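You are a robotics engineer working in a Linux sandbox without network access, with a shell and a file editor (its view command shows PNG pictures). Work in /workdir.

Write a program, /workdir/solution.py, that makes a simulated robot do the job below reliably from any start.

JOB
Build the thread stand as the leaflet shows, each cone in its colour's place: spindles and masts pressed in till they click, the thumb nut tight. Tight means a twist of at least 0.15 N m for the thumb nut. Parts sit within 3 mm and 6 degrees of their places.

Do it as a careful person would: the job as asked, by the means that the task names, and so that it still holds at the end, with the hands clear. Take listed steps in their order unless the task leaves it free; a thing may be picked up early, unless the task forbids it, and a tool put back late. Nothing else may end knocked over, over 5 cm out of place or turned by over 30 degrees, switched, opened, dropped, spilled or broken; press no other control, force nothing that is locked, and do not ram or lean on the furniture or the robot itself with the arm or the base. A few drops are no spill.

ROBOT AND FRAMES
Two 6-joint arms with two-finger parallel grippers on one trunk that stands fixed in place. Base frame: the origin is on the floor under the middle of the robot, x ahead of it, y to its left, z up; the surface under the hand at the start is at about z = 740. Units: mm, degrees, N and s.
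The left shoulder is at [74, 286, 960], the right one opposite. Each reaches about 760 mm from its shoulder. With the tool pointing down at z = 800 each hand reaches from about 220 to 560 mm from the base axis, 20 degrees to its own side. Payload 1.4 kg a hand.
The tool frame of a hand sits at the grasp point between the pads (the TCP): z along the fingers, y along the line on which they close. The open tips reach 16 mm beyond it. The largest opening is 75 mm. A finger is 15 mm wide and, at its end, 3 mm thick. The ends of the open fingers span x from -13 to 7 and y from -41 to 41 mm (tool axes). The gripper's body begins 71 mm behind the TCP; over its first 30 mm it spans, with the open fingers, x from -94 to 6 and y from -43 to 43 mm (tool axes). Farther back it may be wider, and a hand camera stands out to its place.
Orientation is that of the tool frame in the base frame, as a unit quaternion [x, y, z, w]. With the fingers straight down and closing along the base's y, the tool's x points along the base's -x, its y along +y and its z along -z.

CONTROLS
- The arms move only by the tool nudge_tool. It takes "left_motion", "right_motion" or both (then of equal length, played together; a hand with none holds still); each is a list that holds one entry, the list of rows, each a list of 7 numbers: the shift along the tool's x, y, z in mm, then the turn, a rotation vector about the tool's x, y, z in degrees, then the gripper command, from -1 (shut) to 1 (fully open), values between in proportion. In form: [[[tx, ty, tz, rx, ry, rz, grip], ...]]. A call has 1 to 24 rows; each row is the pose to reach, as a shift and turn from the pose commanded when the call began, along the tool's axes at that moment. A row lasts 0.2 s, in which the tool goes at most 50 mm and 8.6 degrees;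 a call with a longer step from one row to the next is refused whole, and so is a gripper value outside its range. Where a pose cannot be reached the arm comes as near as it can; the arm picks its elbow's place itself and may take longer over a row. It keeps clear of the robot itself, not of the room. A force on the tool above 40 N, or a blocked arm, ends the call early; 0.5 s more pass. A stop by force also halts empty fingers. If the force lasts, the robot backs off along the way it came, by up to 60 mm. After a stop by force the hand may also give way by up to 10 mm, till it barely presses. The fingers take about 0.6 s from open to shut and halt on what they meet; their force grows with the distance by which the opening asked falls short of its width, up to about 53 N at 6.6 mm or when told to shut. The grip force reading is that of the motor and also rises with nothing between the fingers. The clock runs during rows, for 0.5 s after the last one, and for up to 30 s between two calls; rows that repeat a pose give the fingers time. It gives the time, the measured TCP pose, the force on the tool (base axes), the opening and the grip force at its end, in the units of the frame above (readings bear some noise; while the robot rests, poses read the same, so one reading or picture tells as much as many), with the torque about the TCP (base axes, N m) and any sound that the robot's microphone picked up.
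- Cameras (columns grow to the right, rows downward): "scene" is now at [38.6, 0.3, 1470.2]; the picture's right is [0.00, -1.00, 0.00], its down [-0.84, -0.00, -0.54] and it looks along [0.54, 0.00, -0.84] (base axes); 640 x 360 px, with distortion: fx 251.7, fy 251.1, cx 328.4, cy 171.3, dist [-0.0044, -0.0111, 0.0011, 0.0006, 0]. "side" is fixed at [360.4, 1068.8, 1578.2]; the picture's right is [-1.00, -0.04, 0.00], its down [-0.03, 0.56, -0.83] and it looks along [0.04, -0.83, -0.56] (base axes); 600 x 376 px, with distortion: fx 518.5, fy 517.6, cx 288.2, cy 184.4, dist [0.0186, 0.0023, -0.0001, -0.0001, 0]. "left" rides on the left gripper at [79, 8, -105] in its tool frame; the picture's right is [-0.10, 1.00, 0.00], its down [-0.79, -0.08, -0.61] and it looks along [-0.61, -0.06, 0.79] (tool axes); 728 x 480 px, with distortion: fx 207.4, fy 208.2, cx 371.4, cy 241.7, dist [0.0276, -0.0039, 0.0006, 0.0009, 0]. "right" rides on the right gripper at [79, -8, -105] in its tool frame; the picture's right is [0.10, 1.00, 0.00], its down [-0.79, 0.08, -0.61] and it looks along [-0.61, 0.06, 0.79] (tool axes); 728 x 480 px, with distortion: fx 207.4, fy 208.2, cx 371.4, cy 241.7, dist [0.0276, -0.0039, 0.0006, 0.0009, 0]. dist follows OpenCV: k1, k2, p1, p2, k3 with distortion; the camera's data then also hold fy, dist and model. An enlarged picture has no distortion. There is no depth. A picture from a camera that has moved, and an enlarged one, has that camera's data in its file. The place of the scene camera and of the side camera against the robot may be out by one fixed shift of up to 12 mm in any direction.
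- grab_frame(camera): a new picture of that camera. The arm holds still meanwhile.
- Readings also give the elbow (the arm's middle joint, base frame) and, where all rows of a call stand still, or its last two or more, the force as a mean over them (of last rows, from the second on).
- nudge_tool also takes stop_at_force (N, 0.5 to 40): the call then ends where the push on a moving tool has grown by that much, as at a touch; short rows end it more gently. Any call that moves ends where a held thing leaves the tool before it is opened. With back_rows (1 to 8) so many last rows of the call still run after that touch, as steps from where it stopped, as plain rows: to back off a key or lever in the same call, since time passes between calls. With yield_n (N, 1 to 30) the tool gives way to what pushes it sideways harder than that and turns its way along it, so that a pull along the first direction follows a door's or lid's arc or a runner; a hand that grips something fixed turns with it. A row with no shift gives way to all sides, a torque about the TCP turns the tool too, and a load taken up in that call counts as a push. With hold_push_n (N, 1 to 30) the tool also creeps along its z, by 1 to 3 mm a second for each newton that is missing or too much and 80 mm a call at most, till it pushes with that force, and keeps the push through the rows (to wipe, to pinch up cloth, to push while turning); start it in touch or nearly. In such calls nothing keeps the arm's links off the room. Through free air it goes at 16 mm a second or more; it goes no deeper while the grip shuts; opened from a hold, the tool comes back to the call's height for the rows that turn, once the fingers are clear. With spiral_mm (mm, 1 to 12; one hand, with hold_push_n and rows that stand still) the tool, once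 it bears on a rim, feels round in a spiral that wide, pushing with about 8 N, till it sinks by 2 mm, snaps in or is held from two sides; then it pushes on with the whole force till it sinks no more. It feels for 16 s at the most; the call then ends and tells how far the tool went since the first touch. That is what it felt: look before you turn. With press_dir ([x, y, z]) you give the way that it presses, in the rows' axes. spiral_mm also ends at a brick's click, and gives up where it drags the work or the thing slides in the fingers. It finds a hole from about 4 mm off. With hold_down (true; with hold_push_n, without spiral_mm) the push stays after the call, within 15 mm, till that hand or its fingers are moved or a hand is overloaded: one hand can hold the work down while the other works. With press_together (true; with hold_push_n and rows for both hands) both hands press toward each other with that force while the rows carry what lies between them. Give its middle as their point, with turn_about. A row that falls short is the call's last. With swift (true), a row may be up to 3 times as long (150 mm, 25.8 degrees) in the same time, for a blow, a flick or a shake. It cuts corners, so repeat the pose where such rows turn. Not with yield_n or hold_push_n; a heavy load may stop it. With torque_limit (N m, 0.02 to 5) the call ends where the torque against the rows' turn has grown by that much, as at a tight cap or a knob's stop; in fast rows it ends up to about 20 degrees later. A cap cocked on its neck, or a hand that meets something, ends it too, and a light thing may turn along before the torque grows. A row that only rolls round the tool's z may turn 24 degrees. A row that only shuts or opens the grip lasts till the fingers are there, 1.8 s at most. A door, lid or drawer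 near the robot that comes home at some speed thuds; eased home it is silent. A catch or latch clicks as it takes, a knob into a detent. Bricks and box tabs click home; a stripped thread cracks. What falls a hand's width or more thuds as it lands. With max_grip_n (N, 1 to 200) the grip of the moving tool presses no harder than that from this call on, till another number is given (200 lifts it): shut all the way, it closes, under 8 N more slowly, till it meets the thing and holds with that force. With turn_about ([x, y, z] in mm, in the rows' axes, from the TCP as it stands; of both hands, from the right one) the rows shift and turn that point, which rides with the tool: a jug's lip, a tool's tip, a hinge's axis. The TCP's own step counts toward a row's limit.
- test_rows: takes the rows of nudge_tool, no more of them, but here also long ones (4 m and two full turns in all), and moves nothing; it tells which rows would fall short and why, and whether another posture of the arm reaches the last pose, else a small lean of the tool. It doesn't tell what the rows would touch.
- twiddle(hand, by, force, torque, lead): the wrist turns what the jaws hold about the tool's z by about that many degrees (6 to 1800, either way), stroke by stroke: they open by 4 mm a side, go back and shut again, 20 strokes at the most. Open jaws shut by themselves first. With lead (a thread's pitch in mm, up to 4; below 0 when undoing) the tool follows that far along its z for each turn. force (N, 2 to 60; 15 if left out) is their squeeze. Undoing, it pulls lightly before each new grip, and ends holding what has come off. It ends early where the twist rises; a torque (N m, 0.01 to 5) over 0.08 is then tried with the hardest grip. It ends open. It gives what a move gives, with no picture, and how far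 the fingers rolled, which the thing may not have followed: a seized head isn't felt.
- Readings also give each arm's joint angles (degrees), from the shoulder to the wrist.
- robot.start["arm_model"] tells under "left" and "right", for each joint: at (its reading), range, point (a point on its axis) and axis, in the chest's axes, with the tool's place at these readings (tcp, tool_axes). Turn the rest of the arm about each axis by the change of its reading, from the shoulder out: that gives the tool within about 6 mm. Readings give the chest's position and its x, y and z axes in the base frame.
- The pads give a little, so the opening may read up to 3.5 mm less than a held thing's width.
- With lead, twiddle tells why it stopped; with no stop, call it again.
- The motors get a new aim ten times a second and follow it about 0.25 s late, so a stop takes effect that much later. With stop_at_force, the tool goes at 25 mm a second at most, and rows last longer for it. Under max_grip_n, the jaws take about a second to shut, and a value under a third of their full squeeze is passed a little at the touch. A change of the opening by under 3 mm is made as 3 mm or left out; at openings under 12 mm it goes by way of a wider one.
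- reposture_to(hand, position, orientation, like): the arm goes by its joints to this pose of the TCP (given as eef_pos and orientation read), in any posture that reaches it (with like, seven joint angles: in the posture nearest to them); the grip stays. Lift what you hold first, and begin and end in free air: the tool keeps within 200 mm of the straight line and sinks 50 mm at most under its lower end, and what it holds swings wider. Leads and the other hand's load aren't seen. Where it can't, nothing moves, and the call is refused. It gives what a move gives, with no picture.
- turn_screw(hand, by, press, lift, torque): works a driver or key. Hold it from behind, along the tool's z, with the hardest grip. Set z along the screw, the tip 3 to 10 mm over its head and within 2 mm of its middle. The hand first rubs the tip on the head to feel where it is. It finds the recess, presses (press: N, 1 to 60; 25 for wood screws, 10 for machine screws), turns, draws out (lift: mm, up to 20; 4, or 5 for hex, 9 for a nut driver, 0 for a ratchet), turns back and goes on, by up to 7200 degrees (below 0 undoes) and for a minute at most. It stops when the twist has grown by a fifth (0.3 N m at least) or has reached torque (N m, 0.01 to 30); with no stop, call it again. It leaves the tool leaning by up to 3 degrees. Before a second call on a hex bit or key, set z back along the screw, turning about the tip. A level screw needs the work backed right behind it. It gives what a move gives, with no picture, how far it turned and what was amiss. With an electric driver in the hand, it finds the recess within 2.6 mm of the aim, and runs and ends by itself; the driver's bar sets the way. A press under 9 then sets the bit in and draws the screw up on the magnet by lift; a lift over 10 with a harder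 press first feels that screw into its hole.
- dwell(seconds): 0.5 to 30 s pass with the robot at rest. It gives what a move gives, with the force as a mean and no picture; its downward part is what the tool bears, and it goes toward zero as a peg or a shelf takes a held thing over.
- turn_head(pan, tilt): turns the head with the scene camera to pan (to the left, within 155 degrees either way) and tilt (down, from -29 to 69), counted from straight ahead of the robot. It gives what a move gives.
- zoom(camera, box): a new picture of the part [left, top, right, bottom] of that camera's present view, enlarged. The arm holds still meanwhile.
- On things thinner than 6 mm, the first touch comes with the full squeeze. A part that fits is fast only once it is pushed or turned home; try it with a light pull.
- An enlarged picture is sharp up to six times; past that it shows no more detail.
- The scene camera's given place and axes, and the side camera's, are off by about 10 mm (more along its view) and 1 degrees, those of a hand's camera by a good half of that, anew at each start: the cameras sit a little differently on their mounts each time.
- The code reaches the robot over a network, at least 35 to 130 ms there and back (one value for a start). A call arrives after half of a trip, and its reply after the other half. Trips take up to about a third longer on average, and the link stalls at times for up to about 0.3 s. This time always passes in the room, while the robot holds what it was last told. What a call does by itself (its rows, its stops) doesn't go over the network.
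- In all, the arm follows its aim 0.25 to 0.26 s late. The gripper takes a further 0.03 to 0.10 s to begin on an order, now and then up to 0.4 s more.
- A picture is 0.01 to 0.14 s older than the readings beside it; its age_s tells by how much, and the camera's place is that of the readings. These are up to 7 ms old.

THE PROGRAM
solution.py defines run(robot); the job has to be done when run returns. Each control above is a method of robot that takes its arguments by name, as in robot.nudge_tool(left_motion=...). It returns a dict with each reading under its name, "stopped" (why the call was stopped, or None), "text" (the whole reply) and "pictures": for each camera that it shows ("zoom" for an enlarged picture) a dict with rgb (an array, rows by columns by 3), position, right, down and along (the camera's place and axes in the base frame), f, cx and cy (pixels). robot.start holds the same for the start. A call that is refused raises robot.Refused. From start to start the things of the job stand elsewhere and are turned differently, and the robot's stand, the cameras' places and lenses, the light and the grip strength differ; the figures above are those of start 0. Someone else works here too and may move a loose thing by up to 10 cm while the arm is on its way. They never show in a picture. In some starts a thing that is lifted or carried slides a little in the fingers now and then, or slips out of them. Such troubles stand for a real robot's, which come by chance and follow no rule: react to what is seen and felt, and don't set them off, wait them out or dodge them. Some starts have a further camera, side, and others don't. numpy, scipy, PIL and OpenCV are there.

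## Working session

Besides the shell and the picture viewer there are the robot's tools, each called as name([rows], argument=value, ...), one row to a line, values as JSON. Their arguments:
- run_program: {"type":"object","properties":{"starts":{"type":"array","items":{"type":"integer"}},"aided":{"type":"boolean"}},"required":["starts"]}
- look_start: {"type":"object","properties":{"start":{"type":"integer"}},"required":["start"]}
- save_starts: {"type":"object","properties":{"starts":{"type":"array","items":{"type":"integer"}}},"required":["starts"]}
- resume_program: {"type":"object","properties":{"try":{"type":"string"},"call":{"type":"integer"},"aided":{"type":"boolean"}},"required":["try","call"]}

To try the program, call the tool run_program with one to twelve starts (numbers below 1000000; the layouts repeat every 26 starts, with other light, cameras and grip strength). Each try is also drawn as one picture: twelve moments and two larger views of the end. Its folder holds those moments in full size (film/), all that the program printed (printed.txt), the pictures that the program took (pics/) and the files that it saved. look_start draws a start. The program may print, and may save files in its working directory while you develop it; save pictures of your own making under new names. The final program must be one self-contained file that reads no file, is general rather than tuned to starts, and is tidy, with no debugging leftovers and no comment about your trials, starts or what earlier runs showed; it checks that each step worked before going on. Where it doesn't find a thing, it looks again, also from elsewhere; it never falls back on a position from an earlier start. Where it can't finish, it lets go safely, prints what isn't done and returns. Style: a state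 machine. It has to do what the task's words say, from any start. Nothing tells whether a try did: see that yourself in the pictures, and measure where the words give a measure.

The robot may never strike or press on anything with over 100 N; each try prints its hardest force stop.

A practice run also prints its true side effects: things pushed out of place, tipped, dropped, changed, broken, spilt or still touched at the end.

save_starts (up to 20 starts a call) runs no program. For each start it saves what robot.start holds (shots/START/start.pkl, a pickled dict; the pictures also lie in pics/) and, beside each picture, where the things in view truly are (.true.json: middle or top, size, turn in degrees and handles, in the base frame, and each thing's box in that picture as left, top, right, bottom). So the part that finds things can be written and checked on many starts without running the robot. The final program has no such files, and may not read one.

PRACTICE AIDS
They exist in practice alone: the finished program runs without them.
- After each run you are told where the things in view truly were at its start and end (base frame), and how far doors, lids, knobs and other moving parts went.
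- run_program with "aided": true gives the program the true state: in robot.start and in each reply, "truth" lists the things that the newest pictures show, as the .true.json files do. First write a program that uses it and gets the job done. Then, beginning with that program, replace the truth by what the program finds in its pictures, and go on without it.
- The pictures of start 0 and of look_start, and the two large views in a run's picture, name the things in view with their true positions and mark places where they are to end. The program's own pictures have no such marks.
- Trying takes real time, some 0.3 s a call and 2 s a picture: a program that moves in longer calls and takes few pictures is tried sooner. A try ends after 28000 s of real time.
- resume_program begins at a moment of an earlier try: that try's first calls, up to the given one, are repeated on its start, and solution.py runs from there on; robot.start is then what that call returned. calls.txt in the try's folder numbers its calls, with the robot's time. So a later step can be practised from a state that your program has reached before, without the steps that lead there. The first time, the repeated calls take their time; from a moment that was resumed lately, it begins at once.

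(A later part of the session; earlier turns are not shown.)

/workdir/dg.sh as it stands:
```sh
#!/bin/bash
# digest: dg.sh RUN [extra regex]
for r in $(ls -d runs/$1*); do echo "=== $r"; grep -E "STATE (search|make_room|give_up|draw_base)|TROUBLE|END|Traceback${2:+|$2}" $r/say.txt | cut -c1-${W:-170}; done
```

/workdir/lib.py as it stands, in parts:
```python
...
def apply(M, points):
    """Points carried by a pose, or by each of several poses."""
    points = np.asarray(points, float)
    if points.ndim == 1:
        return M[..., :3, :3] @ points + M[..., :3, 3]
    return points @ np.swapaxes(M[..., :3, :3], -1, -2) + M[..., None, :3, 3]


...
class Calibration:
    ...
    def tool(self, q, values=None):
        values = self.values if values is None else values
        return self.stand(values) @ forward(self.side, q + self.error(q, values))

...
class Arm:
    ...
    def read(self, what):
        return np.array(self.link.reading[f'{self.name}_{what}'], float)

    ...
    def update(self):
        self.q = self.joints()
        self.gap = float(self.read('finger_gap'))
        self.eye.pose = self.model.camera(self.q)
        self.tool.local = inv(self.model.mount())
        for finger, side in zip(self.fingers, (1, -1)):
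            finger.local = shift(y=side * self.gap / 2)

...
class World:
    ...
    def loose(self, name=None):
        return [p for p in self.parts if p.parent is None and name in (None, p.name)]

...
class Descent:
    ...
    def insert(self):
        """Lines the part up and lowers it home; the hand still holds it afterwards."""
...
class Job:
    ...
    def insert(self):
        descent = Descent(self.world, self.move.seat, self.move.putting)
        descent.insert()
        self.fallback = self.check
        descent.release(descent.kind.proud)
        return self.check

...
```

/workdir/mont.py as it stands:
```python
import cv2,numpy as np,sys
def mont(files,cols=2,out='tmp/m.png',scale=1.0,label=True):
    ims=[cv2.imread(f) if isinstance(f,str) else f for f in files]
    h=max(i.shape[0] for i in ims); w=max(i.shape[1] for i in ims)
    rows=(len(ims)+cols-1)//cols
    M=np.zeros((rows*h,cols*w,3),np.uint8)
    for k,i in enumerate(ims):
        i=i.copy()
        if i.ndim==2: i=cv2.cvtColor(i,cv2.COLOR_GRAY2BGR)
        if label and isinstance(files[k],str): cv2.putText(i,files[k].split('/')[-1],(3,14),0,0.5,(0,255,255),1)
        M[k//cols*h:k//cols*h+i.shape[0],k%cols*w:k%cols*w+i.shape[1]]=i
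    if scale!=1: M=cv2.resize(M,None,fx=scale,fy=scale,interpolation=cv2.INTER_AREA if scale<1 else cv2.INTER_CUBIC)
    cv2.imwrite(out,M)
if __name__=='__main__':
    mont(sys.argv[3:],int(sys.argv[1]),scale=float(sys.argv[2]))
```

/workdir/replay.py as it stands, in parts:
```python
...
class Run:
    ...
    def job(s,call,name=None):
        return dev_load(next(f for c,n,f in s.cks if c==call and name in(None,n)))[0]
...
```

run_program(starts=[61,63,66,68,69,71,73,74,76,77,55,60], aided=true)

```text
start 61: the program ran to its end; ended at 1341 s after 700 calls; force stops 0; side effects: none; picture: runs/030_start61/film.png
truly, at the start (base frame, mm): cone dish middle [625.0, 140.0, 754.0], turned 140.0 degrees; cone holder middle [393.0, 369.0, 771.0], turned -175.0 degrees; navy thread cone middle [737.0, 393.0, 792.0], turned 72.0 degrees; cone dish middle [511.0, 221.0, 754.0], turned 100.0 degrees; cone holder middle [528.0, 145.0, 771.0], turned -86.0 degrees; pink thread cone middle [342.0, 60.0, 801.0], turned 58.0 degrees; cone dish middle [386.0, -58.0, 754.0], turned 9.0 degrees; cone holder middle [434.0, 250.0, 771.0], turned -114.0 degrees; yellow thread cone middle [727.0, 239.0, 762.0], turned 100.0 degrees; thread guide middle [553.0, -301.0, 757.0], turned 93.0 degrees; spacer collar middle [380.0, -415.0, 761.0], turned -90.0 degrees; spindle middle [380.0, -240.0, 802.0], turned -90.0 degrees; spindle middle [380.0, -295.0, 802.0], turned -90.0 degrees; spindle middle [380.0, -350.0, 802.0], turned -90.0 degrees; black mast middle [455.0, -250.0, 818.0], turned -90.0 degrees; silver mast middle [455.0, -325.0, 826.0], turned -90.0 degrees
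truly, at the end (base frame, mm): cone dish middle [500.0, -51.0, 774.0], turned 150.0 degrees; cone holder middle [499.0, -135.0, 795.0], turned 133.0 degrees; navy thread cone middle [498.0, 35.0, 825.0], turned 31.0 degrees; cone dish middle [499.0, 36.0, 774.0], turned 65.0 degrees; cone holder middle [499.0, -50.0, 795.0], turned -100.0 degrees; pink thread cone middle [499.0, -50.0, 825.0], turned 39.0 degrees; cone dish middle [499.0, -135.0, 774.0], turned -12.0 degrees; cone holder middle [499.0, 35.0, 795.0], turned -146.0 degrees; yellow thread cone middle [500.0, -136.0, 825.0], turned 11.0 degrees; thread guide middle [535.0, -49.0, 1002.0], turned -92.0 degrees; spacer collar middle [567.0, -51.0, 1014.0], turned -36.0 degrees; spindle middle [500.0, -50.0, 805.0], turned -69.0 degrees; spindle middle [500.0, 35.0, 805.0], turned -62.0 degrees; spindle middle [500.0, -135.0, 805.0], turned -70.0 degrees; black mast middle [567.0, -50.0, 838.0], turned -89.0 degrees; silver mast middle [567.0, -50.0, 956.0], turned -90.0 degrees
The thread stand is built and its nut is tight.

start 63: the program ran to its end; ended at 1502 s after 818 calls; force stops 0; side effects: none; picture: runs/030_start63/film.png
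truly, at the start (base frame, mm): cone dish middle [451.0, 60.0, 754.0], turned 6.0 degrees; cone holder middle [419.0, 137.0, 771.0], turned -112.0 degrees; navy thread cone middle [468.0, 446.0, 762.0], turned -168.0 degrees; cone dish middle [525.0, 274.0, 754.0], turned 89.0 degrees; cone holder middle [428.0, 274.0, 771.0], turned 105.0 degrees; pink thread cone middle [594.0, 356.0, 801.0], turned 89.0 degrees; cone dish middle [744.0, 217.0, 745.0], turned 80.0 degrees; cone holder middle [410.0, -26.0, 771.0], turned -108.0 degrees; yellow thread cone middle [676.0, 340.0, 801.0], turned -89.0 degrees; thread guide middle [606.0, -299.0, 757.0], turned 109.0 degrees; spacer collar middle [430.0, -415.0, 761.0], turned -90.0 degrees; spindle middle [430.0, -240.0, 802.0], turned -90.0 degrees; spindle middle [430.0, -295.0, 802.0], turned -90.0 degrees; spindle middle [430.0, -350.0, 802.0], turned -90.0 degrees; black mast middle [505.0, -250.0, 818.0], turned -90.0 degrees; silver mast middle [505.0, -325.0, 826.0], turned -90.0 degrees
truly, at the end (base frame, mm): cone dish middle [551.0, -50.0, 774.0], turned -13.0 degrees; cone holder middle [549.0, 35.0, 795.0], turned -145.0 degrees; navy thread cone middle [548.0, 35.0, 825.0], turned 3.0 degrees; cone dish middle [550.0, 35.0, 774.0], turned 79.0 degrees; cone holder middle [549.0, -135.0, 795.0], turned 66.0 degrees; pink thread cone middle [550.0, -51.0, 825.0], turned 40.0 degrees; cone dish middle [549.0, -135.0, 774.0], turned 60.0 degrees; cone holder middle [549.0, -49.0, 795.0], turned -86.0 degrees; yellow thread cone middle [550.0, -134.0, 825.0], turned -118.0 degrees; thread guide middle [585.0, -49.0, 1002.0], turned -92.0 degrees; spacer collar middle [617.0, -51.0, 1014.0], turned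 -48.0 degrees; spindle middle [550.0, -50.0, 805.0], turned -81.0 degrees; spindle middle [550.0, 35.0, 805.0], turned -62.0 degrees; spindle middle [550.0, -135.0, 805.0], turned -59.0 degrees; black mast middle [617.0, -50.0, 838.0], turned -90.0 degrees; silver mast middle [617.0, -50.0, 956.0], turned -90.0 degrees
The thread stand is built and its nut is tight.

start 66: the program ran to its end; ended at 1356 s after 734 calls; force stops 0; side effects: none; picture: runs/030_start66/film.png
truly, at the start (base frame, mm): cone dish middle [430.0, 186.0, 754.0], turned 170.0 degrees; cone holder middle [395.0, 274.0, 771.0], turned 58.0 degrees; navy thread cone middle [465.0, 10.0, 801.0], turned 179.0 degrees; cone dish middle [517.0, 377.0, 753.0], turned -6.0 degrees; cone holder middle [379.0, 53.0, 771.0], turned -123.0 degrees; pink thread cone middle [674.0, 142.0, 801.0], turned -148.0 degrees; cone dish middle [609.0, 287.0, 754.0], turned 95.0 degrees; cone holder middle [441.0, -127.0, 771.0], turned -112.0 degrees; yellow thread cone middle [787.0, 356.0, 762.0], turned -104.0 degrees; thread guide middle [657.0, -368.0, 757.0], turned -163.0 degrees; spacer collar middle [430.0, -415.0, 761.0], turned -90.0 degrees; spindle middle [430.0, -240.0, 802.0], turned -90.0 degrees; spindle middle [430.0, -295.0, 802.0], turned -90.0 degrees; spindle middle [430.0, -350.0, 802.0], turned -90.0 degrees; black mast middle [505.0, -250.0, 818.0], turned -90.0 degrees; silver mast middle [505.0, -325.0, 826.0], turned -90.0 degrees
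truly, at the end (base frame, mm): cone dish middle [549.0, -50.0, 774.0], turned 122.0 degrees; cone holder middle [549.0, -135.0, 795.0], turned 22.0 degrees; navy thread cone middle [551.0, 36.0, 825.0], turned -176.0 degrees; cone dish middle [550.0, -135.0, 774.0], turned -51.0 degrees; cone holder middle [549.0, -50.0, 795.0], turned -145.0 degrees; pink thread cone middle [549.0, -52.0, 825.0], turned 178.0 degrees; cone dish middle [551.0, 35.0, 774.0], turned 33.0 degrees; cone holder middle [550.0, 35.0, 795.0], turned -91.0 degrees; yellow thread cone middle [549.0, -134.0, 825.0], turned -68.0 degrees; thread guide middle [585.0, -49.0, 1002.0], turned -93.0 degrees; spacer collar middle [617.0, -50.0, 1014.0], turned -43.0 degrees; spindle middle [550.0, -50.0, 805.0], turned -84.0 degrees; spindle middle [550.0, -135.0, 805.0], turned -71.0 degrees; spindle middle [550.0, 35.0, 805.0], turned -50.0 degrees; black mast middle [617.0, -50.0, 838.0], turned -89.0 degrees; silver mast middle [617.0, -50.0, 956.0], turned -90.0 degrees
The thread stand is built and its nut is tight.

start 68: the program ran to its end; ended at 1279 s after 719 calls; force stops 0; side effects: none; picture: runs/030_start68/film.png
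truly, at the start (base frame, mm): cone dish middle [496.0, 193.0, 754.0], turned -69.0 degrees; cone holder middle [392.0, 138.0, 771.0], turned -16.0 degrees; navy thread cone middle [756.0, 245.0, 792.0], turned 82.0 degrees; cone dish middle [389.0, 38.0, 754.0], turned -99.0 degrees; cone holder middle [361.0, 316.0, 771.0], turned -17.0 degrees; pink thread cone middle [584.0, 367.0, 792.0], turned -169.0 degrees; cone dish middle [375.0, -128.0, 754.0], turned 108.0 degrees; cone holder middle [484.0, 303.0, 771.0], turned 156.0 degrees; yellow thread cone middle [586.0, 146.0, 801.0], turned -76.0 degrees; thread guide middle [600.0, -472.0, 757.0], turned 134.0 degrees; spacer collar middle [380.0, -465.0, 761.0], turned -90.0 degrees; spindle middle [380.0, -290.0, 802.0], turned -90.0 degrees; spindle middle [380.0, -345.0, 802.0], turned -90.0 degrees; spindle middle [380.0, -400.0, 802.0], turned -90.0 degrees; black mast middle [455.0, -300.0, 818.0], turned -90.0 degrees; silver mast middle [455.0, -375.0, 826.0], turned -90.0 degrees
truly, at the end (base frame, mm): cone dish middle [499.0, -185.0, 774.0], turned -109.0 degrees; cone holder middle [500.0, -100.0, 795.0], turned -67.0 degrees; navy thread cone middle [498.0, -16.0, 825.0], turned 54.0 degrees; cone dish middle [500.0, -101.0, 774.0], turned -117.0 degrees; pink thread cone middle [500.0, -100.0, 825.0], turned 142.0 degrees; cone dish middle [500.0, -15.0, 774.0], turned 120.0 degrees; cone holder middle [499.0, -15.0, 795.0], turned 101.0 degrees; yellow thread cone middle [498.0, -186.0, 825.0], turned -106.0 degrees; thread guide middle [535.0, -99.0, 1002.0], turned -93.0 degrees; spindle middle [500.0, -15.0, 805.0], turned -59.0 degrees; spindle middle [500.0, -185.0, 805.0], turned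 -70.0 degrees; spindle middle [500.0, -100.0, 805.0], turned -53.0 degrees; black mast middle [567.0, -100.0, 838.0], turned -90.0 degrees; silver mast middle [567.0, -100.0, 956.0], turned -91.0 degrees; thumb nut middle [567.0, -100.0, 1025.0], turned 78.0 degrees; coiled strap middle [411.0, 481.0, 749.0], turned 90.0 degrees
The thread stand is built and its nut is tight.

start 69: the program ran to its end; ended at 1594 s after 910 calls; force stops 0; side effects: none; picture: runs/030_start69/film.png
truly, at the start (base frame, mm): cone dish middle [749.0, 260.0, 745.0], turned 19.0 degrees; cone holder middle [665.0, 223.0, 762.0], turned -171.0 degrees; navy thread cone middle [486.0, 231.0, 801.0], turned 57.0 degrees; cone dish middle [403.0, -40.0, 754.0], turned -89.0 degrees; cone holder middle [345.0, 391.0, 766.0], turned -96.0 degrees; pink thread cone middle [452.0, 360.0, 801.0], turned 42.0 degrees; cone dish middle [515.0, 136.0, 754.0], turned -89.0 degrees; cone holder middle [368.0, 123.0, 771.0], turned -160.0 degrees; yellow thread cone middle [600.0, 446.0, 792.0], turned -153.0 degrees; thread guide middle [587.0, -400.0, 757.0], turned 113.0 degrees; spacer collar middle [380.0, -415.0, 761.0], turned -90.0 degrees; spindle middle [380.0, -240.0, 802.0], turned -90.0 degrees; spindle middle [380.0, -295.0, 802.0], turned -90.0 degrees; spindle middle [380.0, -350.0, 802.0], turned -90.0 degrees; black mast middle [455.0, -250.0, 818.0], turned -90.0 degrees; silver mast middle [455.0, -325.0, 826.0], turned -90.0 degrees
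truly, at the end (base frame, mm): cone dish middle [499.0, -135.0, 774.0], turned -26.0 degrees; cone holder middle [498.0, -50.0, 795.0], turned 146.0 degrees; navy thread cone middle [497.0, 36.0, 825.0], turned 38.0 degrees; cone dish middle [499.0, -50.0, 774.0], turned -66.0 degrees; cone holder middle [497.0, 35.0, 795.0], turned 145.0 degrees; pink thread cone middle [499.0, -50.0, 825.0], turned -6.0 degrees; cone dish middle [498.0, 34.0, 774.0], turned -107.0 degrees; cone holder middle [499.0, -136.0, 795.0], turned 158.0 degrees; yellow thread cone middle [499.0, -137.0, 825.0], turned -180.0 degrees; thread guide middle [533.0, -49.0, 1002.0], turned -92.0 degrees; spacer collar middle [565.0, -50.0, 1014.0], turned -73.0 degrees; spindle middle [498.0, -50.0, 805.0], turned -59.0 degrees; spindle middle [498.0, 35.0, 805.0], turned -58.0 degrees; spindle middle [499.0, -135.0, 805.0], turned -47.0 degrees; black mast middle [565.0, -50.0, 838.0], turned -90.0 degrees; silver mast middle [565.0, -50.0, 956.0], turned -90.0 degrees
solution.py:667: RuntimeWarning: Mean of empty slice.
  score = field[cells].mean(1) - 0.002 * (tried ** 2).sum(1)
  ret = um.true_divide(
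The thread stand is built and its nut is tight.

start 71: the program ran to its end; ended at 619 s after 468 calls; force stops 0; side effects: none; picture: runs/030_start71/film.png
truly, at the start (base frame, mm): cone dish middle [787.0, 347.0, 745.0], turned -162.0 degrees; cone holder middle [610.0, 307.0, 771.0], turned -158.0 degrees; navy thread cone middle [544.0, 243.0, 801.0], turned -2.0 degrees; cone dish middle [543.0, 151.0, 754.0], turned -51.0 degrees; cone holder middle [672.0, 179.0, 771.0], turned 89.0 degrees; pink thread cone middle [417.0, -63.0, 801.0], turned 165.0 degrees; cone dish middle [457.0, 55.0, 754.0], turned 168.0 degrees; cone holder middle [449.0, 257.0, 771.0], turned 67.0 degrees; yellow thread cone middle [457.0, 413.0, 792.0], turned -6.0 degrees; thread guide middle [640.0, -357.0, 757.0], turned 162.0 degrees; spacer collar middle [430.0, -415.0, 761.0], turned -90.0 degrees; spindle middle [430.0, -240.0, 802.0], turned -90.0 degrees; spindle middle [430.0, -295.0, 802.0], turned -90.0 degrees; spindle middle [430.0, -350.0, 802.0], turned -90.0 degrees; black mast middle [505.0, -250.0, 818.0], turned -90.0 degrees; silver mast middle [505.0, -325.0, 826.0], turned -90.0 degrees
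truly, at the end (base frame, mm): cone dish middle [754.0, 344.0, 768.0], turned -93.0 degrees; cone holder middle [610.0, 307.0, 771.0], turned -158.0 degrees; navy thread cone middle [544.0, 243.0, 801.0], turned -2.0 degrees; cone dish middle [550.0, -50.0, 774.0], turned -61.0 degrees; cone holder middle [672.0, 179.0, 771.0], turned 89.0 degrees; pink thread cone middle [417.0, -63.0, 801.0], turned 165.0 degrees; cone dish middle [550.0, 35.0, 774.0], turned 171.0 degrees; cone holder middle [449.0, 257.0, 771.0], turned 67.0 degrees; yellow thread cone middle [457.0, 413.0, 792.0], turned -6.0 degrees; thread guide middle [640.0, -357.0, 757.0], turned 162.0 degrees; spacer collar middle [430.0, -415.0, 761.0], turned -90.0 degrees; spindle middle [550.0, -50.0, 805.0], turned -72.0 degrees; spindle middle [550.0, 35.0, 805.0], turned -41.0 degrees; spindle middle [550.0, -135.0, 805.0], turned -59.0 degrees; black mast middle [505.0, -250.0, 818.0], turned -90.0 degrees; silver mast middle [505.0, -325.0, 826.0], turned -90.0 degrees
Stopped because no dish was found.
Not fitted: dish, holder, holder, holder, pink cone, navy cone, yellow cone, black mast, silver mast, guide, collar, nut. The nut is not tight.

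start 73: the program ran to its end; ended at 1187 s after 644 calls; force stops 0; side effects: none; picture: runs/030_start73/film.png
truly, at the start (base frame, mm): cone dish middle [490.0, 227.0, 754.0], turned 96.0 degrees; cone holder middle [384.0, 287.0, 771.0], turned 33.0 degrees; navy thread cone middle [361.0, 78.0, 801.0], turned -35.0 degrees; cone dish middle [612.0, 344.0, 750.0], turned 177.0 degrees; cone holder middle [557.0, 79.0, 771.0], turned 69.0 degrees; pink thread cone middle [349.0, -21.0, 801.0], turned -72.0 degrees; cone dish middle [512.0, 353.0, 745.0], turned -108.0 degrees; cone holder middle [459.0, 152.0, 771.0], turned -113.0 degrees; yellow thread cone middle [382.0, 176.0, 801.0], turned 174.0 degrees; thread guide middle [626.0, -425.0, 757.0], turned -177.0 degrees; spacer collar middle [380.0, -465.0, 761.0], turned -90.0 degrees; spindle middle [380.0, -290.0, 802.0], turned -90.0 degrees; spindle middle [380.0, -345.0, 802.0], turned -90.0 degrees; spindle middle [380.0, -400.0, 802.0], turned -90.0 degrees; black mast middle [455.0, -300.0, 818.0], turned -90.0 degrees; silver mast middle [455.0, -375.0, 826.0], turned -90.0 degrees
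truly, at the end (base frame, mm): cone dish middle [500.0, -101.0, 774.0], turned 28.0 degrees; cone holder middle [500.0, -185.0, 795.0], turned 1.0 degrees; navy thread cone middle [499.0, -16.0, 825.0], turned -72.0 degrees; cone dish middle [500.0, -15.0, 774.0], turned 117.0 degrees; cone holder middle [500.0, -101.0, 795.0], turned 75.0 degrees; pink thread cone middle [499.0, -100.0, 825.0], turned -71.0 degrees; cone dish middle [499.0, -185.0, 774.0], turned 174.0 degrees; cone holder middle [500.0, -16.0, 795.0], turned -147.0 degrees; yellow thread cone middle [499.0, -186.0, 825.0], turned 127.0 degrees; thread guide middle [535.0, -100.0, 1002.0], turned -92.0 degrees; spacer collar middle [567.0, -101.0, 1014.0], turned -53.0 degrees; spindle middle [500.0, -100.0, 805.0], turned -80.0 degrees; spindle middle [500.0, -185.0, 805.0], turned -68.0 degrees; spindle middle [500.0, -15.0, 805.0], turned -49.0 degrees; black mast middle [567.0, -100.0, 838.0], turned -90.0 degrees; silver mast middle [567.0, -100.0, 956.0], turned -90.0 degrees
The thread stand is built and its nut is tight.

start 74: the program ran to its end; ended at 1443 s after 853 calls; force stops 0; side effects: none; picture: runs/030_start74/film.png
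truly, at the start (base frame, mm): cone dish middle [456.0, 430.0, 752.0], turned 77.0 degrees; cone holder middle [659.0, 495.0, 762.0], turned -154.0 degrees; navy thread cone middle [578.0, 294.0, 801.0], turned -23.0 degrees; cone dish middle [753.0, 338.0, 745.0], turned -155.0 degrees; cone holder middle [423.0, 17.0, 771.0], turned -128.0 degrees; pink thread cone middle [659.0, 190.0, 801.0], turned -135.0 degrees; cone dish middle [392.0, -97.0, 754.0], turned 117.0 degrees; cone holder middle [383.0, 128.0, 771.0], turned -9.0 degrees; yellow thread cone middle [550.0, 208.0, 801.0], turned 79.0 degrees; thread guide middle [653.0, -275.0, 757.0], turned -2.0 degrees; spacer collar middle [430.0, -365.0, 761.0], turned -90.0 degrees; spindle middle [430.0, -190.0, 802.0], turned -90.0 degrees; spindle middle [430.0, -245.0, 802.0], turned -90.0 degrees; spindle middle [430.0, -300.0, 802.0], turned -90.0 degrees; black mast middle [505.0, -200.0, 818.0], turned -90.0 degrees; silver mast middle [505.0, -275.0, 826.0], turned -90.0 degrees
truly, at the end (base frame, mm): cone dish middle [521.0, 86.0, 774.0], turned -11.0 degrees; cone holder middle [522.0, 0.0, 795.0], turned 148.0 degrees; navy thread cone middle [522.0, 84.0, 825.0], turned -42.0 degrees; cone dish middle [522.0, -85.0, 774.0], turned 166.0 degrees; cone holder middle [522.0, 85.0, 795.0], turned -113.0 degrees; pink thread cone middle [520.0, 1.0, 825.0], turned -175.0 degrees; cone dish middle [522.0, 1.0, 774.0], turned 147.0 degrees; cone holder middle [522.0, -85.0, 795.0], turned -24.0 degrees; yellow thread cone middle [523.0, -86.0, 825.0], turned 80.0 degrees; thread guide middle [557.0, 1.0, 1002.0], turned -92.0 degrees; spacer collar middle [590.0, 0.0, 1014.0], turned -37.0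 degrees; spindle middle [522.0, 0.0, 805.0], turned -60.0 degrees; spindle middle [522.0, 85.0, 805.0], turned -50.0 degrees; spindle middle [523.0, -85.0, 805.0], turned -70.0 degrees; black mast middle [589.0, 0.0, 838.0], turned -90.0 degrees; silver mast middle [589.0, 0.0, 956.0], turned -90.0 degrees
The thread stand is built and its nut is tight.

start 76: the program ran to its end; ended at 1308 s after 745 calls; force stops 0; side effects: none; picture: runs/030_start76/film.png
truly, at the start (base frame, mm): cone dish middle [414.0, 394.0, 745.0], turned -149.0 degrees; cone holder middle [422.0, 233.0, 771.0], turned 105.0 degrees; navy thread cone middle [601.0, 136.0, 801.0], turned -141.0 degrees; cone dish middle [539.0, 340.0, 751.0], turned -76.0 degrees; cone holder middle [526.0, 264.0, 771.0], turned -16.0 degrees; pink thread cone middle [504.0, 108.0, 801.0], turned -2.0 degrees; cone dish middle [408.0, -205.0, 754.0], turned 85.0 degrees; cone holder middle [414.0, -90.0, 771.0], turned 85.0 degrees; yellow thread cone middle [704.0, 361.0, 762.0], turned 138.0 degrees; thread guide middle [552.0, -436.0, 757.0], turned -87.0 degrees; spacer collar middle [380.0, -465.0, 761.0], turned -90.0 degrees; spindle middle [380.0, -290.0, 802.0], turned -90.0 degrees; spindle middle [380.0, -345.0, 802.0], turned -90.0 degrees; spindle middle [380.0, -400.0, 802.0], turned -90.0 degrees; black mast middle [455.0, -300.0, 818.0], turned -90.0 degrees; silver mast middle [455.0, -375.0, 826.0], turned -90.0 degrees
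truly, at the end (base frame, mm): cone dish middle [501.0, -15.0, 774.0], turned 159.0 degrees; cone holder middle [499.0, -185.0, 795.0], turned 67.0 degrees; navy thread cone middle [500.0, -15.0, 825.0], turned -162.0 degrees; cone dish middle [500.0, -184.0, 774.0], turned -107.0 degrees; cone holder middle [500.0, -15.0, 795.0], turned -33.0 degrees; pink thread cone middle [499.0, -99.0, 825.0], turned -23.0 degrees; cone dish middle [500.0, -100.0, 774.0], turned 105.0 degrees; cone holder middle [500.0, -99.0, 795.0], turned 89.0 degrees; yellow thread cone middle [498.0, -185.0, 825.0], turned 26.0 degrees; thread guide middle [535.0, -99.0, 1002.0], turned -92.0 degrees; spacer collar middle [567.0, -101.0, 1014.0], turned -51.0 degrees; spindle middle [500.0, -100.0, 805.0], turned -71.0 degrees; spindle middle [500.0, -185.0, 805.0], turned -69.0 degrees; spindle middle [500.0, -15.0, 805.0], turned -49.0 degrees; black mast middle [567.0, -100.0, 838.0], turned -90.0 degrees; silver mast middle [567.0, -100.0, 956.0], turned -91.0 degrees
The thread stand is built and its nut is tight.

start 77: the program ran to its end; ended at 1388 s after 815 calls; force stops 0; side effects: none; picture: runs/030_start77/film.png
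truly, at the start (base frame, mm): cone dish middle [483.0, 387.0, 751.0], turned 133.0 degrees; cone holder middle [445.0, 168.0, 771.0], turned -128.0 degrees; navy thread cone middle [458.0, 96.0, 801.0], turned -104.0 degrees; cone dish middle [525.0, 174.0, 754.0], turned -4.0 degrees; cone holder middle [760.0, 314.0, 762.0], turned -130.0 degrees; pink thread cone middle [616.0, 219.0, 801.0], turned -168.0 degrees; cone dish middle [699.0, 437.0, 745.0], turned 31.0 degrees; cone holder middle [400.0, -60.0, 771.0], turned 48.0 degrees; yellow thread cone middle [635.0, 320.0, 801.0], turned -90.0 degrees; thread guide middle [636.0, -356.0, 757.0], turned -164.0 degrees; spacer collar middle [430.0, -415.0, 761.0], turned -90.0 degrees; spindle middle [430.0, -240.0, 802.0], turned -90.0 degrees; spindle middle [430.0, -295.0, 802.0], turned -90.0 degrees; spindle middle [430.0, -350.0, 802.0], turned -90.0 degrees; black mast middle [505.0, -250.0, 818.0], turned -90.0 degrees; silver mast middle [505.0, -325.0, 826.0], turned -90.0 degrees
truly, at the end (base frame, mm): cone dish middle [527.0, 25.0, 774.0], turned 72.0 degrees; cone holder middle [528.0, 24.0, 795.0], turned -113.0 degrees; navy thread cone middle [528.0, 24.0, 825.0], turned -104.0 degrees; cone dish middle [526.0, -60.0, 774.0], turned -5.0 degrees; cone holder middle [526.0, -145.0, 795.0], turned -169.0 degrees; pink thread cone middle [525.0, -60.0, 825.0], turned 142.0 degrees; cone dish middle [526.0, -146.0, 774.0], turned 4.0 degrees; cone holder middle [526.0, -60.0, 795.0], turned 56.0 degrees; yellow thread cone middle [527.0, -144.0, 825.0], turned -133.0 degrees; thread guide middle [562.0, -60.0, 1002.0], turned -93.0 degrees; spacer collar middle [594.0, -62.0, 1014.0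], turned -52.0 degrees; spindle middle [527.0, -61.0, 805.0], turned -83.0 degrees; spindle middle [528.0, 24.0, 805.0], turned -62.0 degrees; spindle middle [526.0, -146.0, 805.0], turned -71.0 degrees; black mast middle [594.0, -61.0, 838.0], turned -89.0 degrees; silver mast middle [594.0, -61.0, 956.0], turned -91.0 degrees
The thread stand is built and its nut is tight.

start 55: the program ran to its end; ended at 1300 s after 723 calls; force stops 0; side effects: none; picture: runs/030_start55/film.png
truly, at the start (base frame, mm): cone dish middle [354.0, 20.0, 754.0], turned 109.0 degrees; cone holder middle [416.0, 286.0, 771.0], turned 162.0 degrees; navy thread cone middle [495.0, 152.0, 801.0], turned 154.0 degrees; cone dish middle [414.0, 379.0, 745.0], turned 28.0 degrees; cone holder middle [702.0, 190.0, 762.0], turned 65.0 degrees; pink thread cone middle [529.0, 353.0, 792.0], turned -25.0 degrees; cone dish middle [651.0, 291.0, 753.0], turned -86.0 degrees; cone holder middle [380.0, 105.0, 771.0], turned -90.0 degrees; yellow thread cone middle [627.0, 81.0, 801.0], turned 29.0 degrees; thread guide middle [549.0, -355.0, 757.0], turned -84.0 degrees; spacer collar middle [380.0, -465.0, 761.0], turned -90.0 degrees; spindle middle [380.0, -290.0, 802.0], turned -90.0 degrees; spindle middle [380.0, -345.0, 802.0], turned -90.0 degrees; spindle middle [380.0, -400.0, 802.0], turned -90.0 degrees; black mast middle [455.0, -300.0, 818.0], turned -90.0 degrees; silver mast middle [455.0, -375.0, 826.0], turned -90.0 degrees
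truly, at the end (base frame, mm): cone dish middle [499.0, -101.0, 774.0], turned 84.0 degrees; cone holder middle [498.0, -185.0, 795.0], turned 113.0 degrees; navy thread cone middle [499.0, -16.0, 825.0], turned 134.0 degrees; cone dish middle [499.0, -186.0, 774.0], turned -19.0 degrees; cone holder middle [499.0, -15.0, 795.0], turned 41.0 degrees; pink thread cone middle [500.0, -100.0, 825.0], turned -71.0 degrees; cone dish middle [500.0, -15.0, 774.0], turned -104.0 degrees; cone holder middle [499.0, -101.0, 795.0], turned -112.0 degrees; yellow thread cone middle [499.0, -185.0, 825.0], turned -21.0 degrees; thread guide middle [534.0, -99.0, 1002.0], turned -92.0 degrees; spacer collar middle [567.0, -101.0, 1014.0], turned -49.0 degrees; spindle middle [499.0, -100.0, 805.0], turned -71.0 degrees; spindle middle [499.0, -185.0, 805.0], turned -70.0 degrees; spindle middle [499.0, -15.0, 805.0], turned -50.0 degrees; black mast middle [566.0, -100.0, 838.0], turned -89.0 degrees; silver mast middle [566.0, -100.0, 956.0], turned -90.0 degrees
The thread stand is built and its nut is tight.

start 60: the program ran to its end; ended at 1361 s after 743 calls; force stops 0; side effects: none; picture: runs/030_start60/film.png
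truly, at the start (base frame, mm): cone dish middle [458.0, 261.0, 754.0], turned -123.0 degrees; cone holder middle [563.0, 400.0, 762.0], turned 144.0 degrees; navy thread cone middle [564.0, 317.0, 801.0], turned 115.0 degrees; cone dish middle [385.0, 434.0, 745.0], turned 1.0 degrees; cone holder middle [500.0, 417.0, 762.0], turned -103.0 degrees; pink thread cone middle [361.0, 282.0, 801.0], turned 26.0 degrees; cone dish middle [391.0, 40.0, 754.0], turned 84.0 degrees; cone holder middle [330.0, 361.0, 771.0], turned 130.0 degrees; yellow thread cone middle [466.0, 154.0, 801.0], turned -97.0 degrees; thread guide middle [561.0, -422.0, 757.0], turned -168.0 degrees; spacer collar middle [380.0, -415.0, 761.0], turned -90.0 degrees; spindle middle [380.0, -240.0, 802.0], turned -90.0 degrees; spindle middle [380.0, -295.0, 802.0], turned -90.0 degrees; spindle middle [380.0, -350.0, 802.0], turned -90.0 degrees; black mast middle [455.0, -250.0, 818.0], turned -90.0 degrees; silver mast middle [455.0, -325.0, 826.0], turned -90.0 degrees
truly, at the end (base frame, mm): cone dish middle [499.0, -135.0, 774.0], turned 103.0 degrees; cone holder middle [499.0, -50.0, 795.0], turned 88.0 degrees; navy thread cone middle [500.0, 34.0, 825.0], turned 75.0 degrees; cone dish middle [499.0, 36.0, 774.0], turned -36.0 degrees; cone holder middle [499.0, 35.0, 795.0], turned -146.0 degrees; pink thread cone middle [499.0, -49.0, 825.0], turned -13.0 degrees; cone dish middle [500.0, -50.0, 774.0], turned 67.0 degrees; cone holder middle [499.0, -134.0, 795.0], turned 136.0 degrees; yellow thread cone middle [499.0, -134.0, 825.0], turned -127.0 degrees; thread guide middle [535.0, -49.0, 1002.0], turned -92.0 degrees; spacer collar middle [567.0, -51.0, 1014.0], turned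 -72.0 degrees; spindle middle [500.0, -50.0, 805.0], turned -70.0 degrees; spindle middle [500.0, 35.0, 805.0], turned -61.0 degrees; spindle middle [499.0, -135.0, 805.0], turned -70.0 degrees; black mast middle [567.0, -50.0, 838.0], turned -90.0 degrees; silver mast middle [566.0, -50.0, 956.0], turned -90.0 degrees
The thread stand is built and its nut is tight.
```

```bash
cd /workdir; W=130 ./dg.sh 030 'leant|thud|out of reach|rake' | grep -v "STATE draw_base" | cut -c1-150
```

```text
=== runs/030_start55
[723] END pics 194 real 2405 cpu 68
=== runs/030_start60
[145] TROUBLE Setback('the dish lies otherwise than planned for')
[149] TROUBLE Setback('the dish lies otherwise than planned for')
[195] TROUBLE Setback('the dish does not sit in its place')
[743] END pics 189 real 2385 cpu 82
=== runs/030_start61
[356] TROUBLE Setback('the cone lies otherwise than planned for')
[700] END pics 171 real 2355 cpu 92
=== runs/030_start63
[186] STATE make_room tries 1 t 306.1
[189] rake [-19.88   2.19   0.  ] [-0.42  0.53  0.74  0.62  0.76 -0.19 -0.66  0.38 -0.64] [ 1.12  0.27 -0.39]
[194] raked [-0.21 -0.72 -1.36 -0.28  0.08  0.23] [-1.5  0.2  2.4]
[195] raked [ 1.2   1.07 -0.36 -0.15 -0.19  0.25] [ 7.6 -1.  -1.6]
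[231] TROUBLE Setback('the dish does not sit in its place')
[447] STATE make_room tries 1 t 804.5
[731] TROUBLE Setback('the nut cannot be made out on its stud')
[818] END pics 215 real 2740 cpu 77
=== runs/030_start66
[307] TROUBLE ValueError('cannot convert float NaN to integer')
[307] Traceback (most recent call last):
[331] TROUBLE Setback('the cone lies otherwise than planned for')
[630] TROUBLE Setback('the nut cannot be made out on its stud')
[734] END pics 179 real 2659 cpu 90
=== runs/030_start68
[719] END pics 205 real 2257 cpu 75
=== runs/030_start69
[126] TROUBLE Setback('the spindle does not go into its place')
[249] STATE make_room tries 1 t 386.4
[252] rake [-49.98   1.47   0.  ] [-0.5  -0.41  0.76 -0.56  0.83  0.08 -0.66 -0.38 -0.64] [ 0.78 -1.89  0.88]
[255] raked [-0.9   1.5  -1.94  0.14  0.1   0.11] [-2.  -0.4  2.6]
[257] raked [ 0.31  0.91 -2.01  0.01 -0.11 -0.1 ] [2.1 0.4 1.1]
[303] TROUBLE Setback('the holder lies otherwise than planned for')
[394] STATE search tries 0 t 638.1
[588] TROUBLE Setback('the grip on the guide missed')
[670] TEXT nudge_tool right hand out of reach, approached as far as the arm can: row 3 (row 3: the arm would meet the robot's body
[670] TROUBLE Setback('the right arm was stopped: out of reach')
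[678] TEXT nudge_tool right hand out of reach, approached as far as the arm can: row 3 (row 3: the arm would meet the robot's body
[678] TROUBLE Setback('the right arm was stopped: out of reach')
[690] TROUBLE Setback('the right arm was stopped: stopped in row 8 (right hand): the held thing left the tool; the commanded pose 
[910] END pics 295 real 2756 cpu 167
=== runs/030_start71
[206] STATE make_room tries 1 t 331.4
[209] rake [-49.81  -4.31   0.  ] [-0.09 -0.6   0.8  -0.91  0.38  0.18 -0.41 -0.71 -0.57] [ 5.42 -1.98 -0.96]
[212] raked [ 1.46 -0.21  2.18  0.06 -0.68 -0.05] [-1.7  0.3  3.1]
[214] raked [-0.12  0.42 -4.97  0.02 -0.23  0.13] [2.9 0.1 0.2]
[236] STATE search tries 1 t 360.1
[283] TROUBLE Setback('no dish was found')
[306] STATE search tries 6 t 429.8
[351] TROUBLE Setback('no dish was found')
[373] STATE search tries 11 t 499.8
[394] STATE make_room tries 12 t 532.2
[394] TROUBLE Lost('the dish is out of reach')
[416] STATE search tries 13 t 538.1
[465] TROUBLE Setback('no dish was found')
[465] STATE give_up tries 18 t 612.6
[468] END pics 267 real 808 cpu 49
=== runs/030_start73
[644] END pics 170 real 2238 cpu 73
=== runs/030_start74
[244] TROUBLE Setback('the grip on the dish missed')
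[249] TROUBLE Setback('the dish lies otherwise than planned for')
[251] STATE make_room tries 5 t 368.9
[255] rake [-49.91  -2.95   0.  ] [ 0.01 -0.72  0.69 -0.98  0.12  0.14 -0.18 -0.68 -0.71] [ 1.27  2.89 -0.49]
[258] raked [-2.56  0.43 -3.21 -0.08  0.57 -0.31] [-3.8 -1.5  2.7]
[260] raked [-3.22 -0.12 -2.02  0.03  0.08 -0.26] [ 1.9 -1.   1.8]
[853] END pics 242 real 2539 cpu 87
=== runs/030_start76
[145] TROUBLE Lost('the dish is not where it was last seen')
[745] END pics 206 real 2357 cpu 80
=== runs/030_start77
[283] STATE make_room tries 1 t 444.3
[815] END pics 197 real 2613 cpu 78
```

```bash
cd /workdir; grep -E "^\[(20[6-9]|21[0-9]|23[0-6])\]" runs/030_start71/say.txt | cut -c1-170 | head -40; grep -A14 "Traceback" runs/030_start66/say.txt | cut -c1-150; ls runs/030_start71/ov | sed -n 40,60p | tr '\n' ' '
```

```text
[206] glance 
[206] STATE make_room tries 1 t 331.4
[208] fit44 locate sup 0.00/0 lens[0.0 0.0 0.0 0.0 0.0 0.0] base[0.0 0.0 0.0 0.0 0.0 0.0]
[209] fit45 locate sup 0.98/59 lens[-3.6 3.8 -0.9 0.5 0.1 0.2] base[0.0 0.0 0.0 0.0 0.0 0.0]
[209] measured dish [0.76, 0.76] 0
[209] fit46 dish sup 0.76/403 dish[0.0 0.0 0.0 0.0 0.0 0.0]
[209] rake [-49.81  -4.31   0.  ] [-0.09 -0.6   0.8  -0.91  0.38  0.18 -0.41 -0.71 -0.57] [ 5.42 -1.98 -0.96]
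[212] raked [ 1.46 -0.21  2.18  0.06 -0.68 -0.05] [-1.7  0.3  3.1]
[214] raked [-0.12  0.42 -4.97  0.02 -0.23  0.13] [2.9 0.1 0.2]
[215] STATE survey tries 1 t 355.8
[236] gone ['dish']
[236] spot dish [758. 378. 749.] 0.66 0.0 [0. 0. 0.] 0.0
[236] spot dish [640. 606. 749.] 0.36 0.0 [0. 0. 0.] 0.0
[236] spot dish [758. 378. 749.] 0.66 0.0 [0. 0. 0.] 0.0
[236] spot dish [640. 606. 749.] 0.36 0.0 [0. 0. 0.] 0.0
[236] SURVEY base [545.93 -29.63 749.  ] missing ['dish'] clutter 7
[236] STATE choose tries 1 t 360.1
[236] STATE search tries 1 t 360.1
[307] Traceback (most recent call last):
  File "solution.py", line 2508, in run
    state = state()
  File "solution.py", line 2598, in take
    take(self.world, self.move)
    ~~~~^^^^^^^^^^^^^^^^^^^^^^^
  File "solution.py", line 2121, in take
    close_on(part, move.taking)
    ~~~~~~~~^^^^^^^^^^^^^^^^^^^
  File "solution.py", line 2106, in close_on
    arm.follow(np.vstack([arm.line(near), arm.line(tool, near)]), 14.0)
    ~~~~~~~~~~^^^^^^^^^^^^^^^^^^^^^^^^^^^^^^^^^^^^^^^^^^^^^^^^^^^^^^^^^
  File "solution.py", line 1087, in follow
    self.drive(np.vstack([self.paced(leg, pace) for leg in legs]))
                          ~~~~~~~~~~^^^^^^^^^^^
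030_0_locate.jpg 031_0_dish.jpg 032_0_dish.jpg 033_0_locate.jpg 034_0_dish.jpg 035_0_locate.jpg 036_0_dish.jpg 037_0_locate.jpg 038_0_dish.jpg 039_0_dish.jpg 040_0_locate.jpg 041_0_dish.jpg 042_0_locate.jpg 043_0_dish.jpg 044_0_locate.jpg 045_0_locate.jpg 045_1_locate.jpg 046_0_dish.jpg 047_0_locate.jpg 048_0_locate.jpg 049_0_locate.jpg 
```

```bash
cd /workdir; python3 - <<'E'
import cv2,numpy as np
a=cv2.imread('runs/030_start71/ov/046_0_dish.jpg');b=cv2.imread('runs/030_start71/survey0236.jpg')[200:680,560:1288]
cv2.imwrite('tmp/m.png',cv2.resize(np.hstack([a,b]),None,fx=.8,fy=.8,interpolation=cv2.INTER_AREA))
E
cat > tmp/f6.py <<'E'
import sys;sys.path.insert(0,'/workdir')
from replay import *
r=Run('030_start71');j=r.job(215);w=j.world;a=w.arms[0]
tips=np.array([(x, y, 15.6) for x in (-5, 6.3) for y in (-2.2, 2.2)])
print([p.at for p in w.loose('dish')])
for c in range(209,216):
    w.link.reading=r.log[c-1][2] if 'left_eef_pos' in r.log[c-1][2] else w.link.reading;a.update()
    print(c,r.log[c-1][0],apply(a.tool.pose,tips).round(1).tolist(),a.gap,a.read('ft_force'),a.q.round())
E
python3 tmp/f6.py
```

```text
[array([729.85, 366.56, 739.06])]
209 grab_frame [[716.9, 373.8, 780.9], [714.3, 375.4, 777.7], [716.0, 363.5, 776.2], [713.4, 365.1, 773.1]] 0.4 [ 1.   0.4 -1. ] [-7. 65. 70. -8. 92. 60.]
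210 nudge_tool [[758.4, 382.4, 778.3], [755.8, 384.1, 775.2], [757.5, 372.2, 773.7], [754.8, 373.8, 770.6]] 0.4 [-0.3  0.   0.3] [-7. 78. 43.  7. 92. 60.]
211 nudge_tool [[766.4, 378.5, 763.4], [763.7, 380.2, 760.3], [765.4, 368.3, 758.7], [762.8, 369.9, 755.6]] 0.4 [-1.3 -0.5  0.7] [-7. 84. 35.  9. 93. 60.]
212 nudge_tool [[767.9, 377.8, 754.2], [765.3, 379.5, 751.0], [766.9, 367.5, 749.5], [764.3, 369.2, 746.4]] 0.0 [-1.7  0.3  3.1] [-7. 85. 35.  7. 92. 60.]
213 nudge_tool [[741.8, 375.6, 746.9], [739.2, 377.3, 743.8], [740.9, 365.4, 742.3], [738.2, 367.0, 739.1]] 0.0 [ 5.6  0.6 -0.4] [-7. 76. 54. -3. 93. 60.]
214 nudge_tool [[710.4, 373.6, 746.9], [707.8, 375.3, 743.8], [709.5, 363.4, 742.3], [706.9, 365.0, 739.1]] 0.0 [2.9 0.1 0.2] [ -7.  68.  71. -13.  92.  60.]
215 nudge_tool [[716.9, 373.8, 780.9], [714.3, 375.4, 777.7], [716.0, 363.5, 776.2], [713.4, 365.1, 773.1]] 0.4 [ 1.   0.4 -1. ] [-7. 65. 70. -8. 92. 60.]Traceback (most recent call last):
  File "<stdin>", line 3, in <module>
    return _nx.concatenate(arrs, 1, dtype=dtype, casting=casting)
           ~~~~~~~~~~~~~~~^^^^^^^^^^^^^^^^^^^^^^^^^^^^^^^^^^^^^^^
ValueError: all the input array dimensions except for the concatenation axis must match exactly, but along dimension 0, the array at index 0 has size 479 and the array at index 1 has size 480
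```

View /workdir/tmp/m.png

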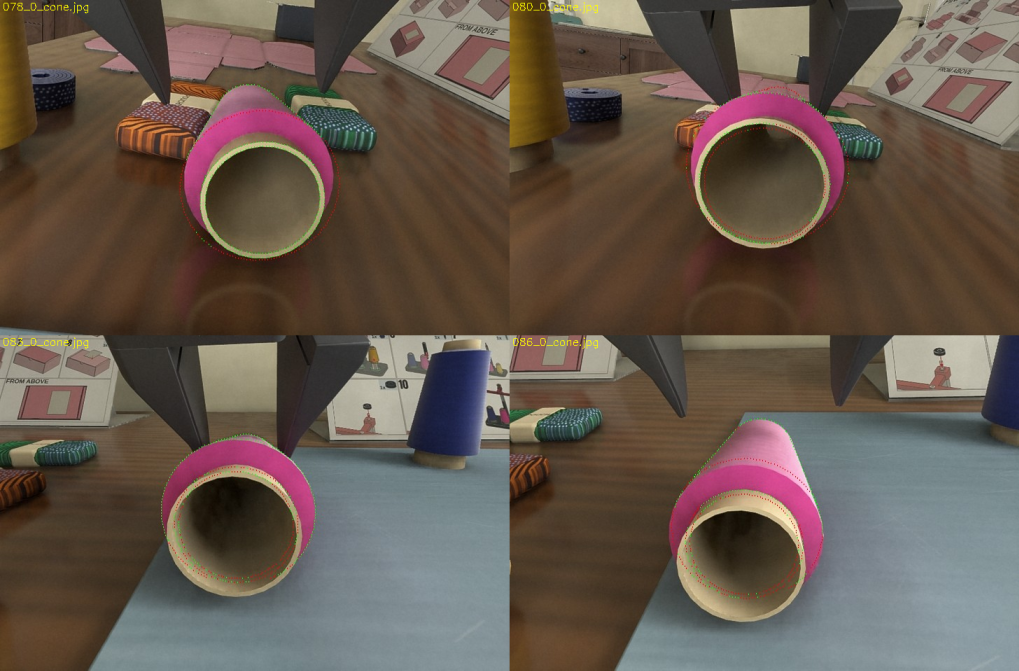

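```bash
cd /workdir; t(){ grep -E "^\[($2)\]" runs/030_start$1/say.txt | grep -v "STATE\|locate\|spot" | cut -c1-${3:-150}; echo; }; t 63 '72[0-9]|73[0-1]'; t 66 '62[0-9]|630'; t 60 '14[0-9]|15[0-3]|18[5-9]|19[0-5]'; t 63 '22[0-9]|23[01]'
```

```text
[731] measured nut [0.07, 0.25] 1
[731] fit171 nut sup 0.25/33 nut[0.0 0.0 0.0 0.0 0.0 0.0]
[731] TROUBLE Setback('the nut cannot be made out on its stud')

[630] measured nut [0.0, 0.0] 0
[630] fit159 nut sup 0.00/0 nut[0.0 0.0 0.0 0.0 0.0 0.0]
[630] TROUBLE Setback('the nut cannot be made out on its stud')

[142] measured spindle [0.75, 0.75] 0
[142] fit29 spindle sup 0.75/139 spindle[0.0 0.0 0.0 0.0 0.0 0.0]
[142] SEATED spindle True [-0.44 -0.13  0.64] 0.9 yaw 20.0 238.2 T[500.0, -135.0, 805.0] y-70.0 t0
[143] glance 
[143] MOVE dish [405.4   48.99 749.  ] 0 r p45 az50 d0 $1.1 -> seat r p45 az21 d0 $1.1
[145] measured dish [0.24, 0.53] 1
[145] fit31 dish sup 0.53/348 dish[0.0 0.0 0.0 0.0 0.0 0.0]
[145] grip dish r p45 az50 d0 $1.1 shift [21.76 40.82  3.33 -1.27  0.99  0.43]
[145] TROUBLE Setback('the dish lies otherwise than planned for')
[147] glance bla0.52/53 sil0.00/12 gui0.48/183
[147] MOVE dish [426.81  89.45 752.16] 2 r p47 az49 d0 $1.1 -> seat r p45 az21 d0 $1.1
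[149] measured dish [0.84, 0.83] 0
[149] fit33 dish sup 0.84/371 dish[0.0 0.0 0.0 0.0 0.0 0.0]
[149] grip dish r p47 az49 d0 $1.1 shift [ 6.17 11.66 -3.75  1.42 -0.98 -0.08]
[149] TROUBLE Setback('the dish lies otherwise than planned for')
[151] glance gui0.12/130
[187] aligned 1 [-0.83  0.44 -5.62  0.21 -0.34 -0.45] [ -1.04  -0.99  87.2   -0.19   0.05 -30.18]
[189] glided [  1.39  -0.43   2.87   0.15   0.07 -30.02]
[190] push 0.9 2.4 0.0 [ -1.4    0.65   0.83  -0.28   0.24 -29.79] [-4.6 -2.8  2.5]
[191] push 0.9 0.3 0.0 [  0.45  -0.64   0.43  -0.08   0.06 -30.03] [-2.6 -2.4  2.2]
[195] measured dish [0.87, 0.87] 0
[195] fit40 dish sup 0.87/398 dish[0.0 0.0 0.0 0.0 0.0 0.0]
[195] SEATED dish True [2.05 0.26 1.78] 5.4 yaw -29.5 309.8 T[501.0, -50.0, 777.0] y56.0 t5
[195] TROUBLE Setback('the dish does not sit in its place')

[221] measured dish [0.81, 0.81, 0.32, 0.23] 0
[221] fit50 dish sup 0.81/391 dish[0.0 0.0 0.0 0.0 0.0 0.0]
[223] aligned 1 [ 0.36  3.2  -2.99 -0.1  -0.34  0.05] [-0.73  0.08 87.67  0.12  0.23 -8.91]
[225] glided [-0.44  1.3   3.86 -0.08 -0.14 -8.96]
[226] push 0.9 3.0 0.0 [-2.06  2.34  0.78  0.52  0.46 -9.03] [-1.3  1.4  0.7]
[227] push 0.9 0.3 0.0 [-1.5   1.05  0.55  0.37  0.32 -9.02] [-1.4  2.8  1.9]
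[231] measured dish [0.9, 0.9] 0
[231] fit52 dish sup 0.90/430 dish[0.0 0.0 0.0 0.0 0.0 0.0]
[231] SEATED dish True [0.59 1.76 2.15] 5.3 yaw -8.9 377.8 T[551.0, -133.0, 777.0] y70.0 t5
[231] TROUBLE Setback('the dish does not sit in its place')
```

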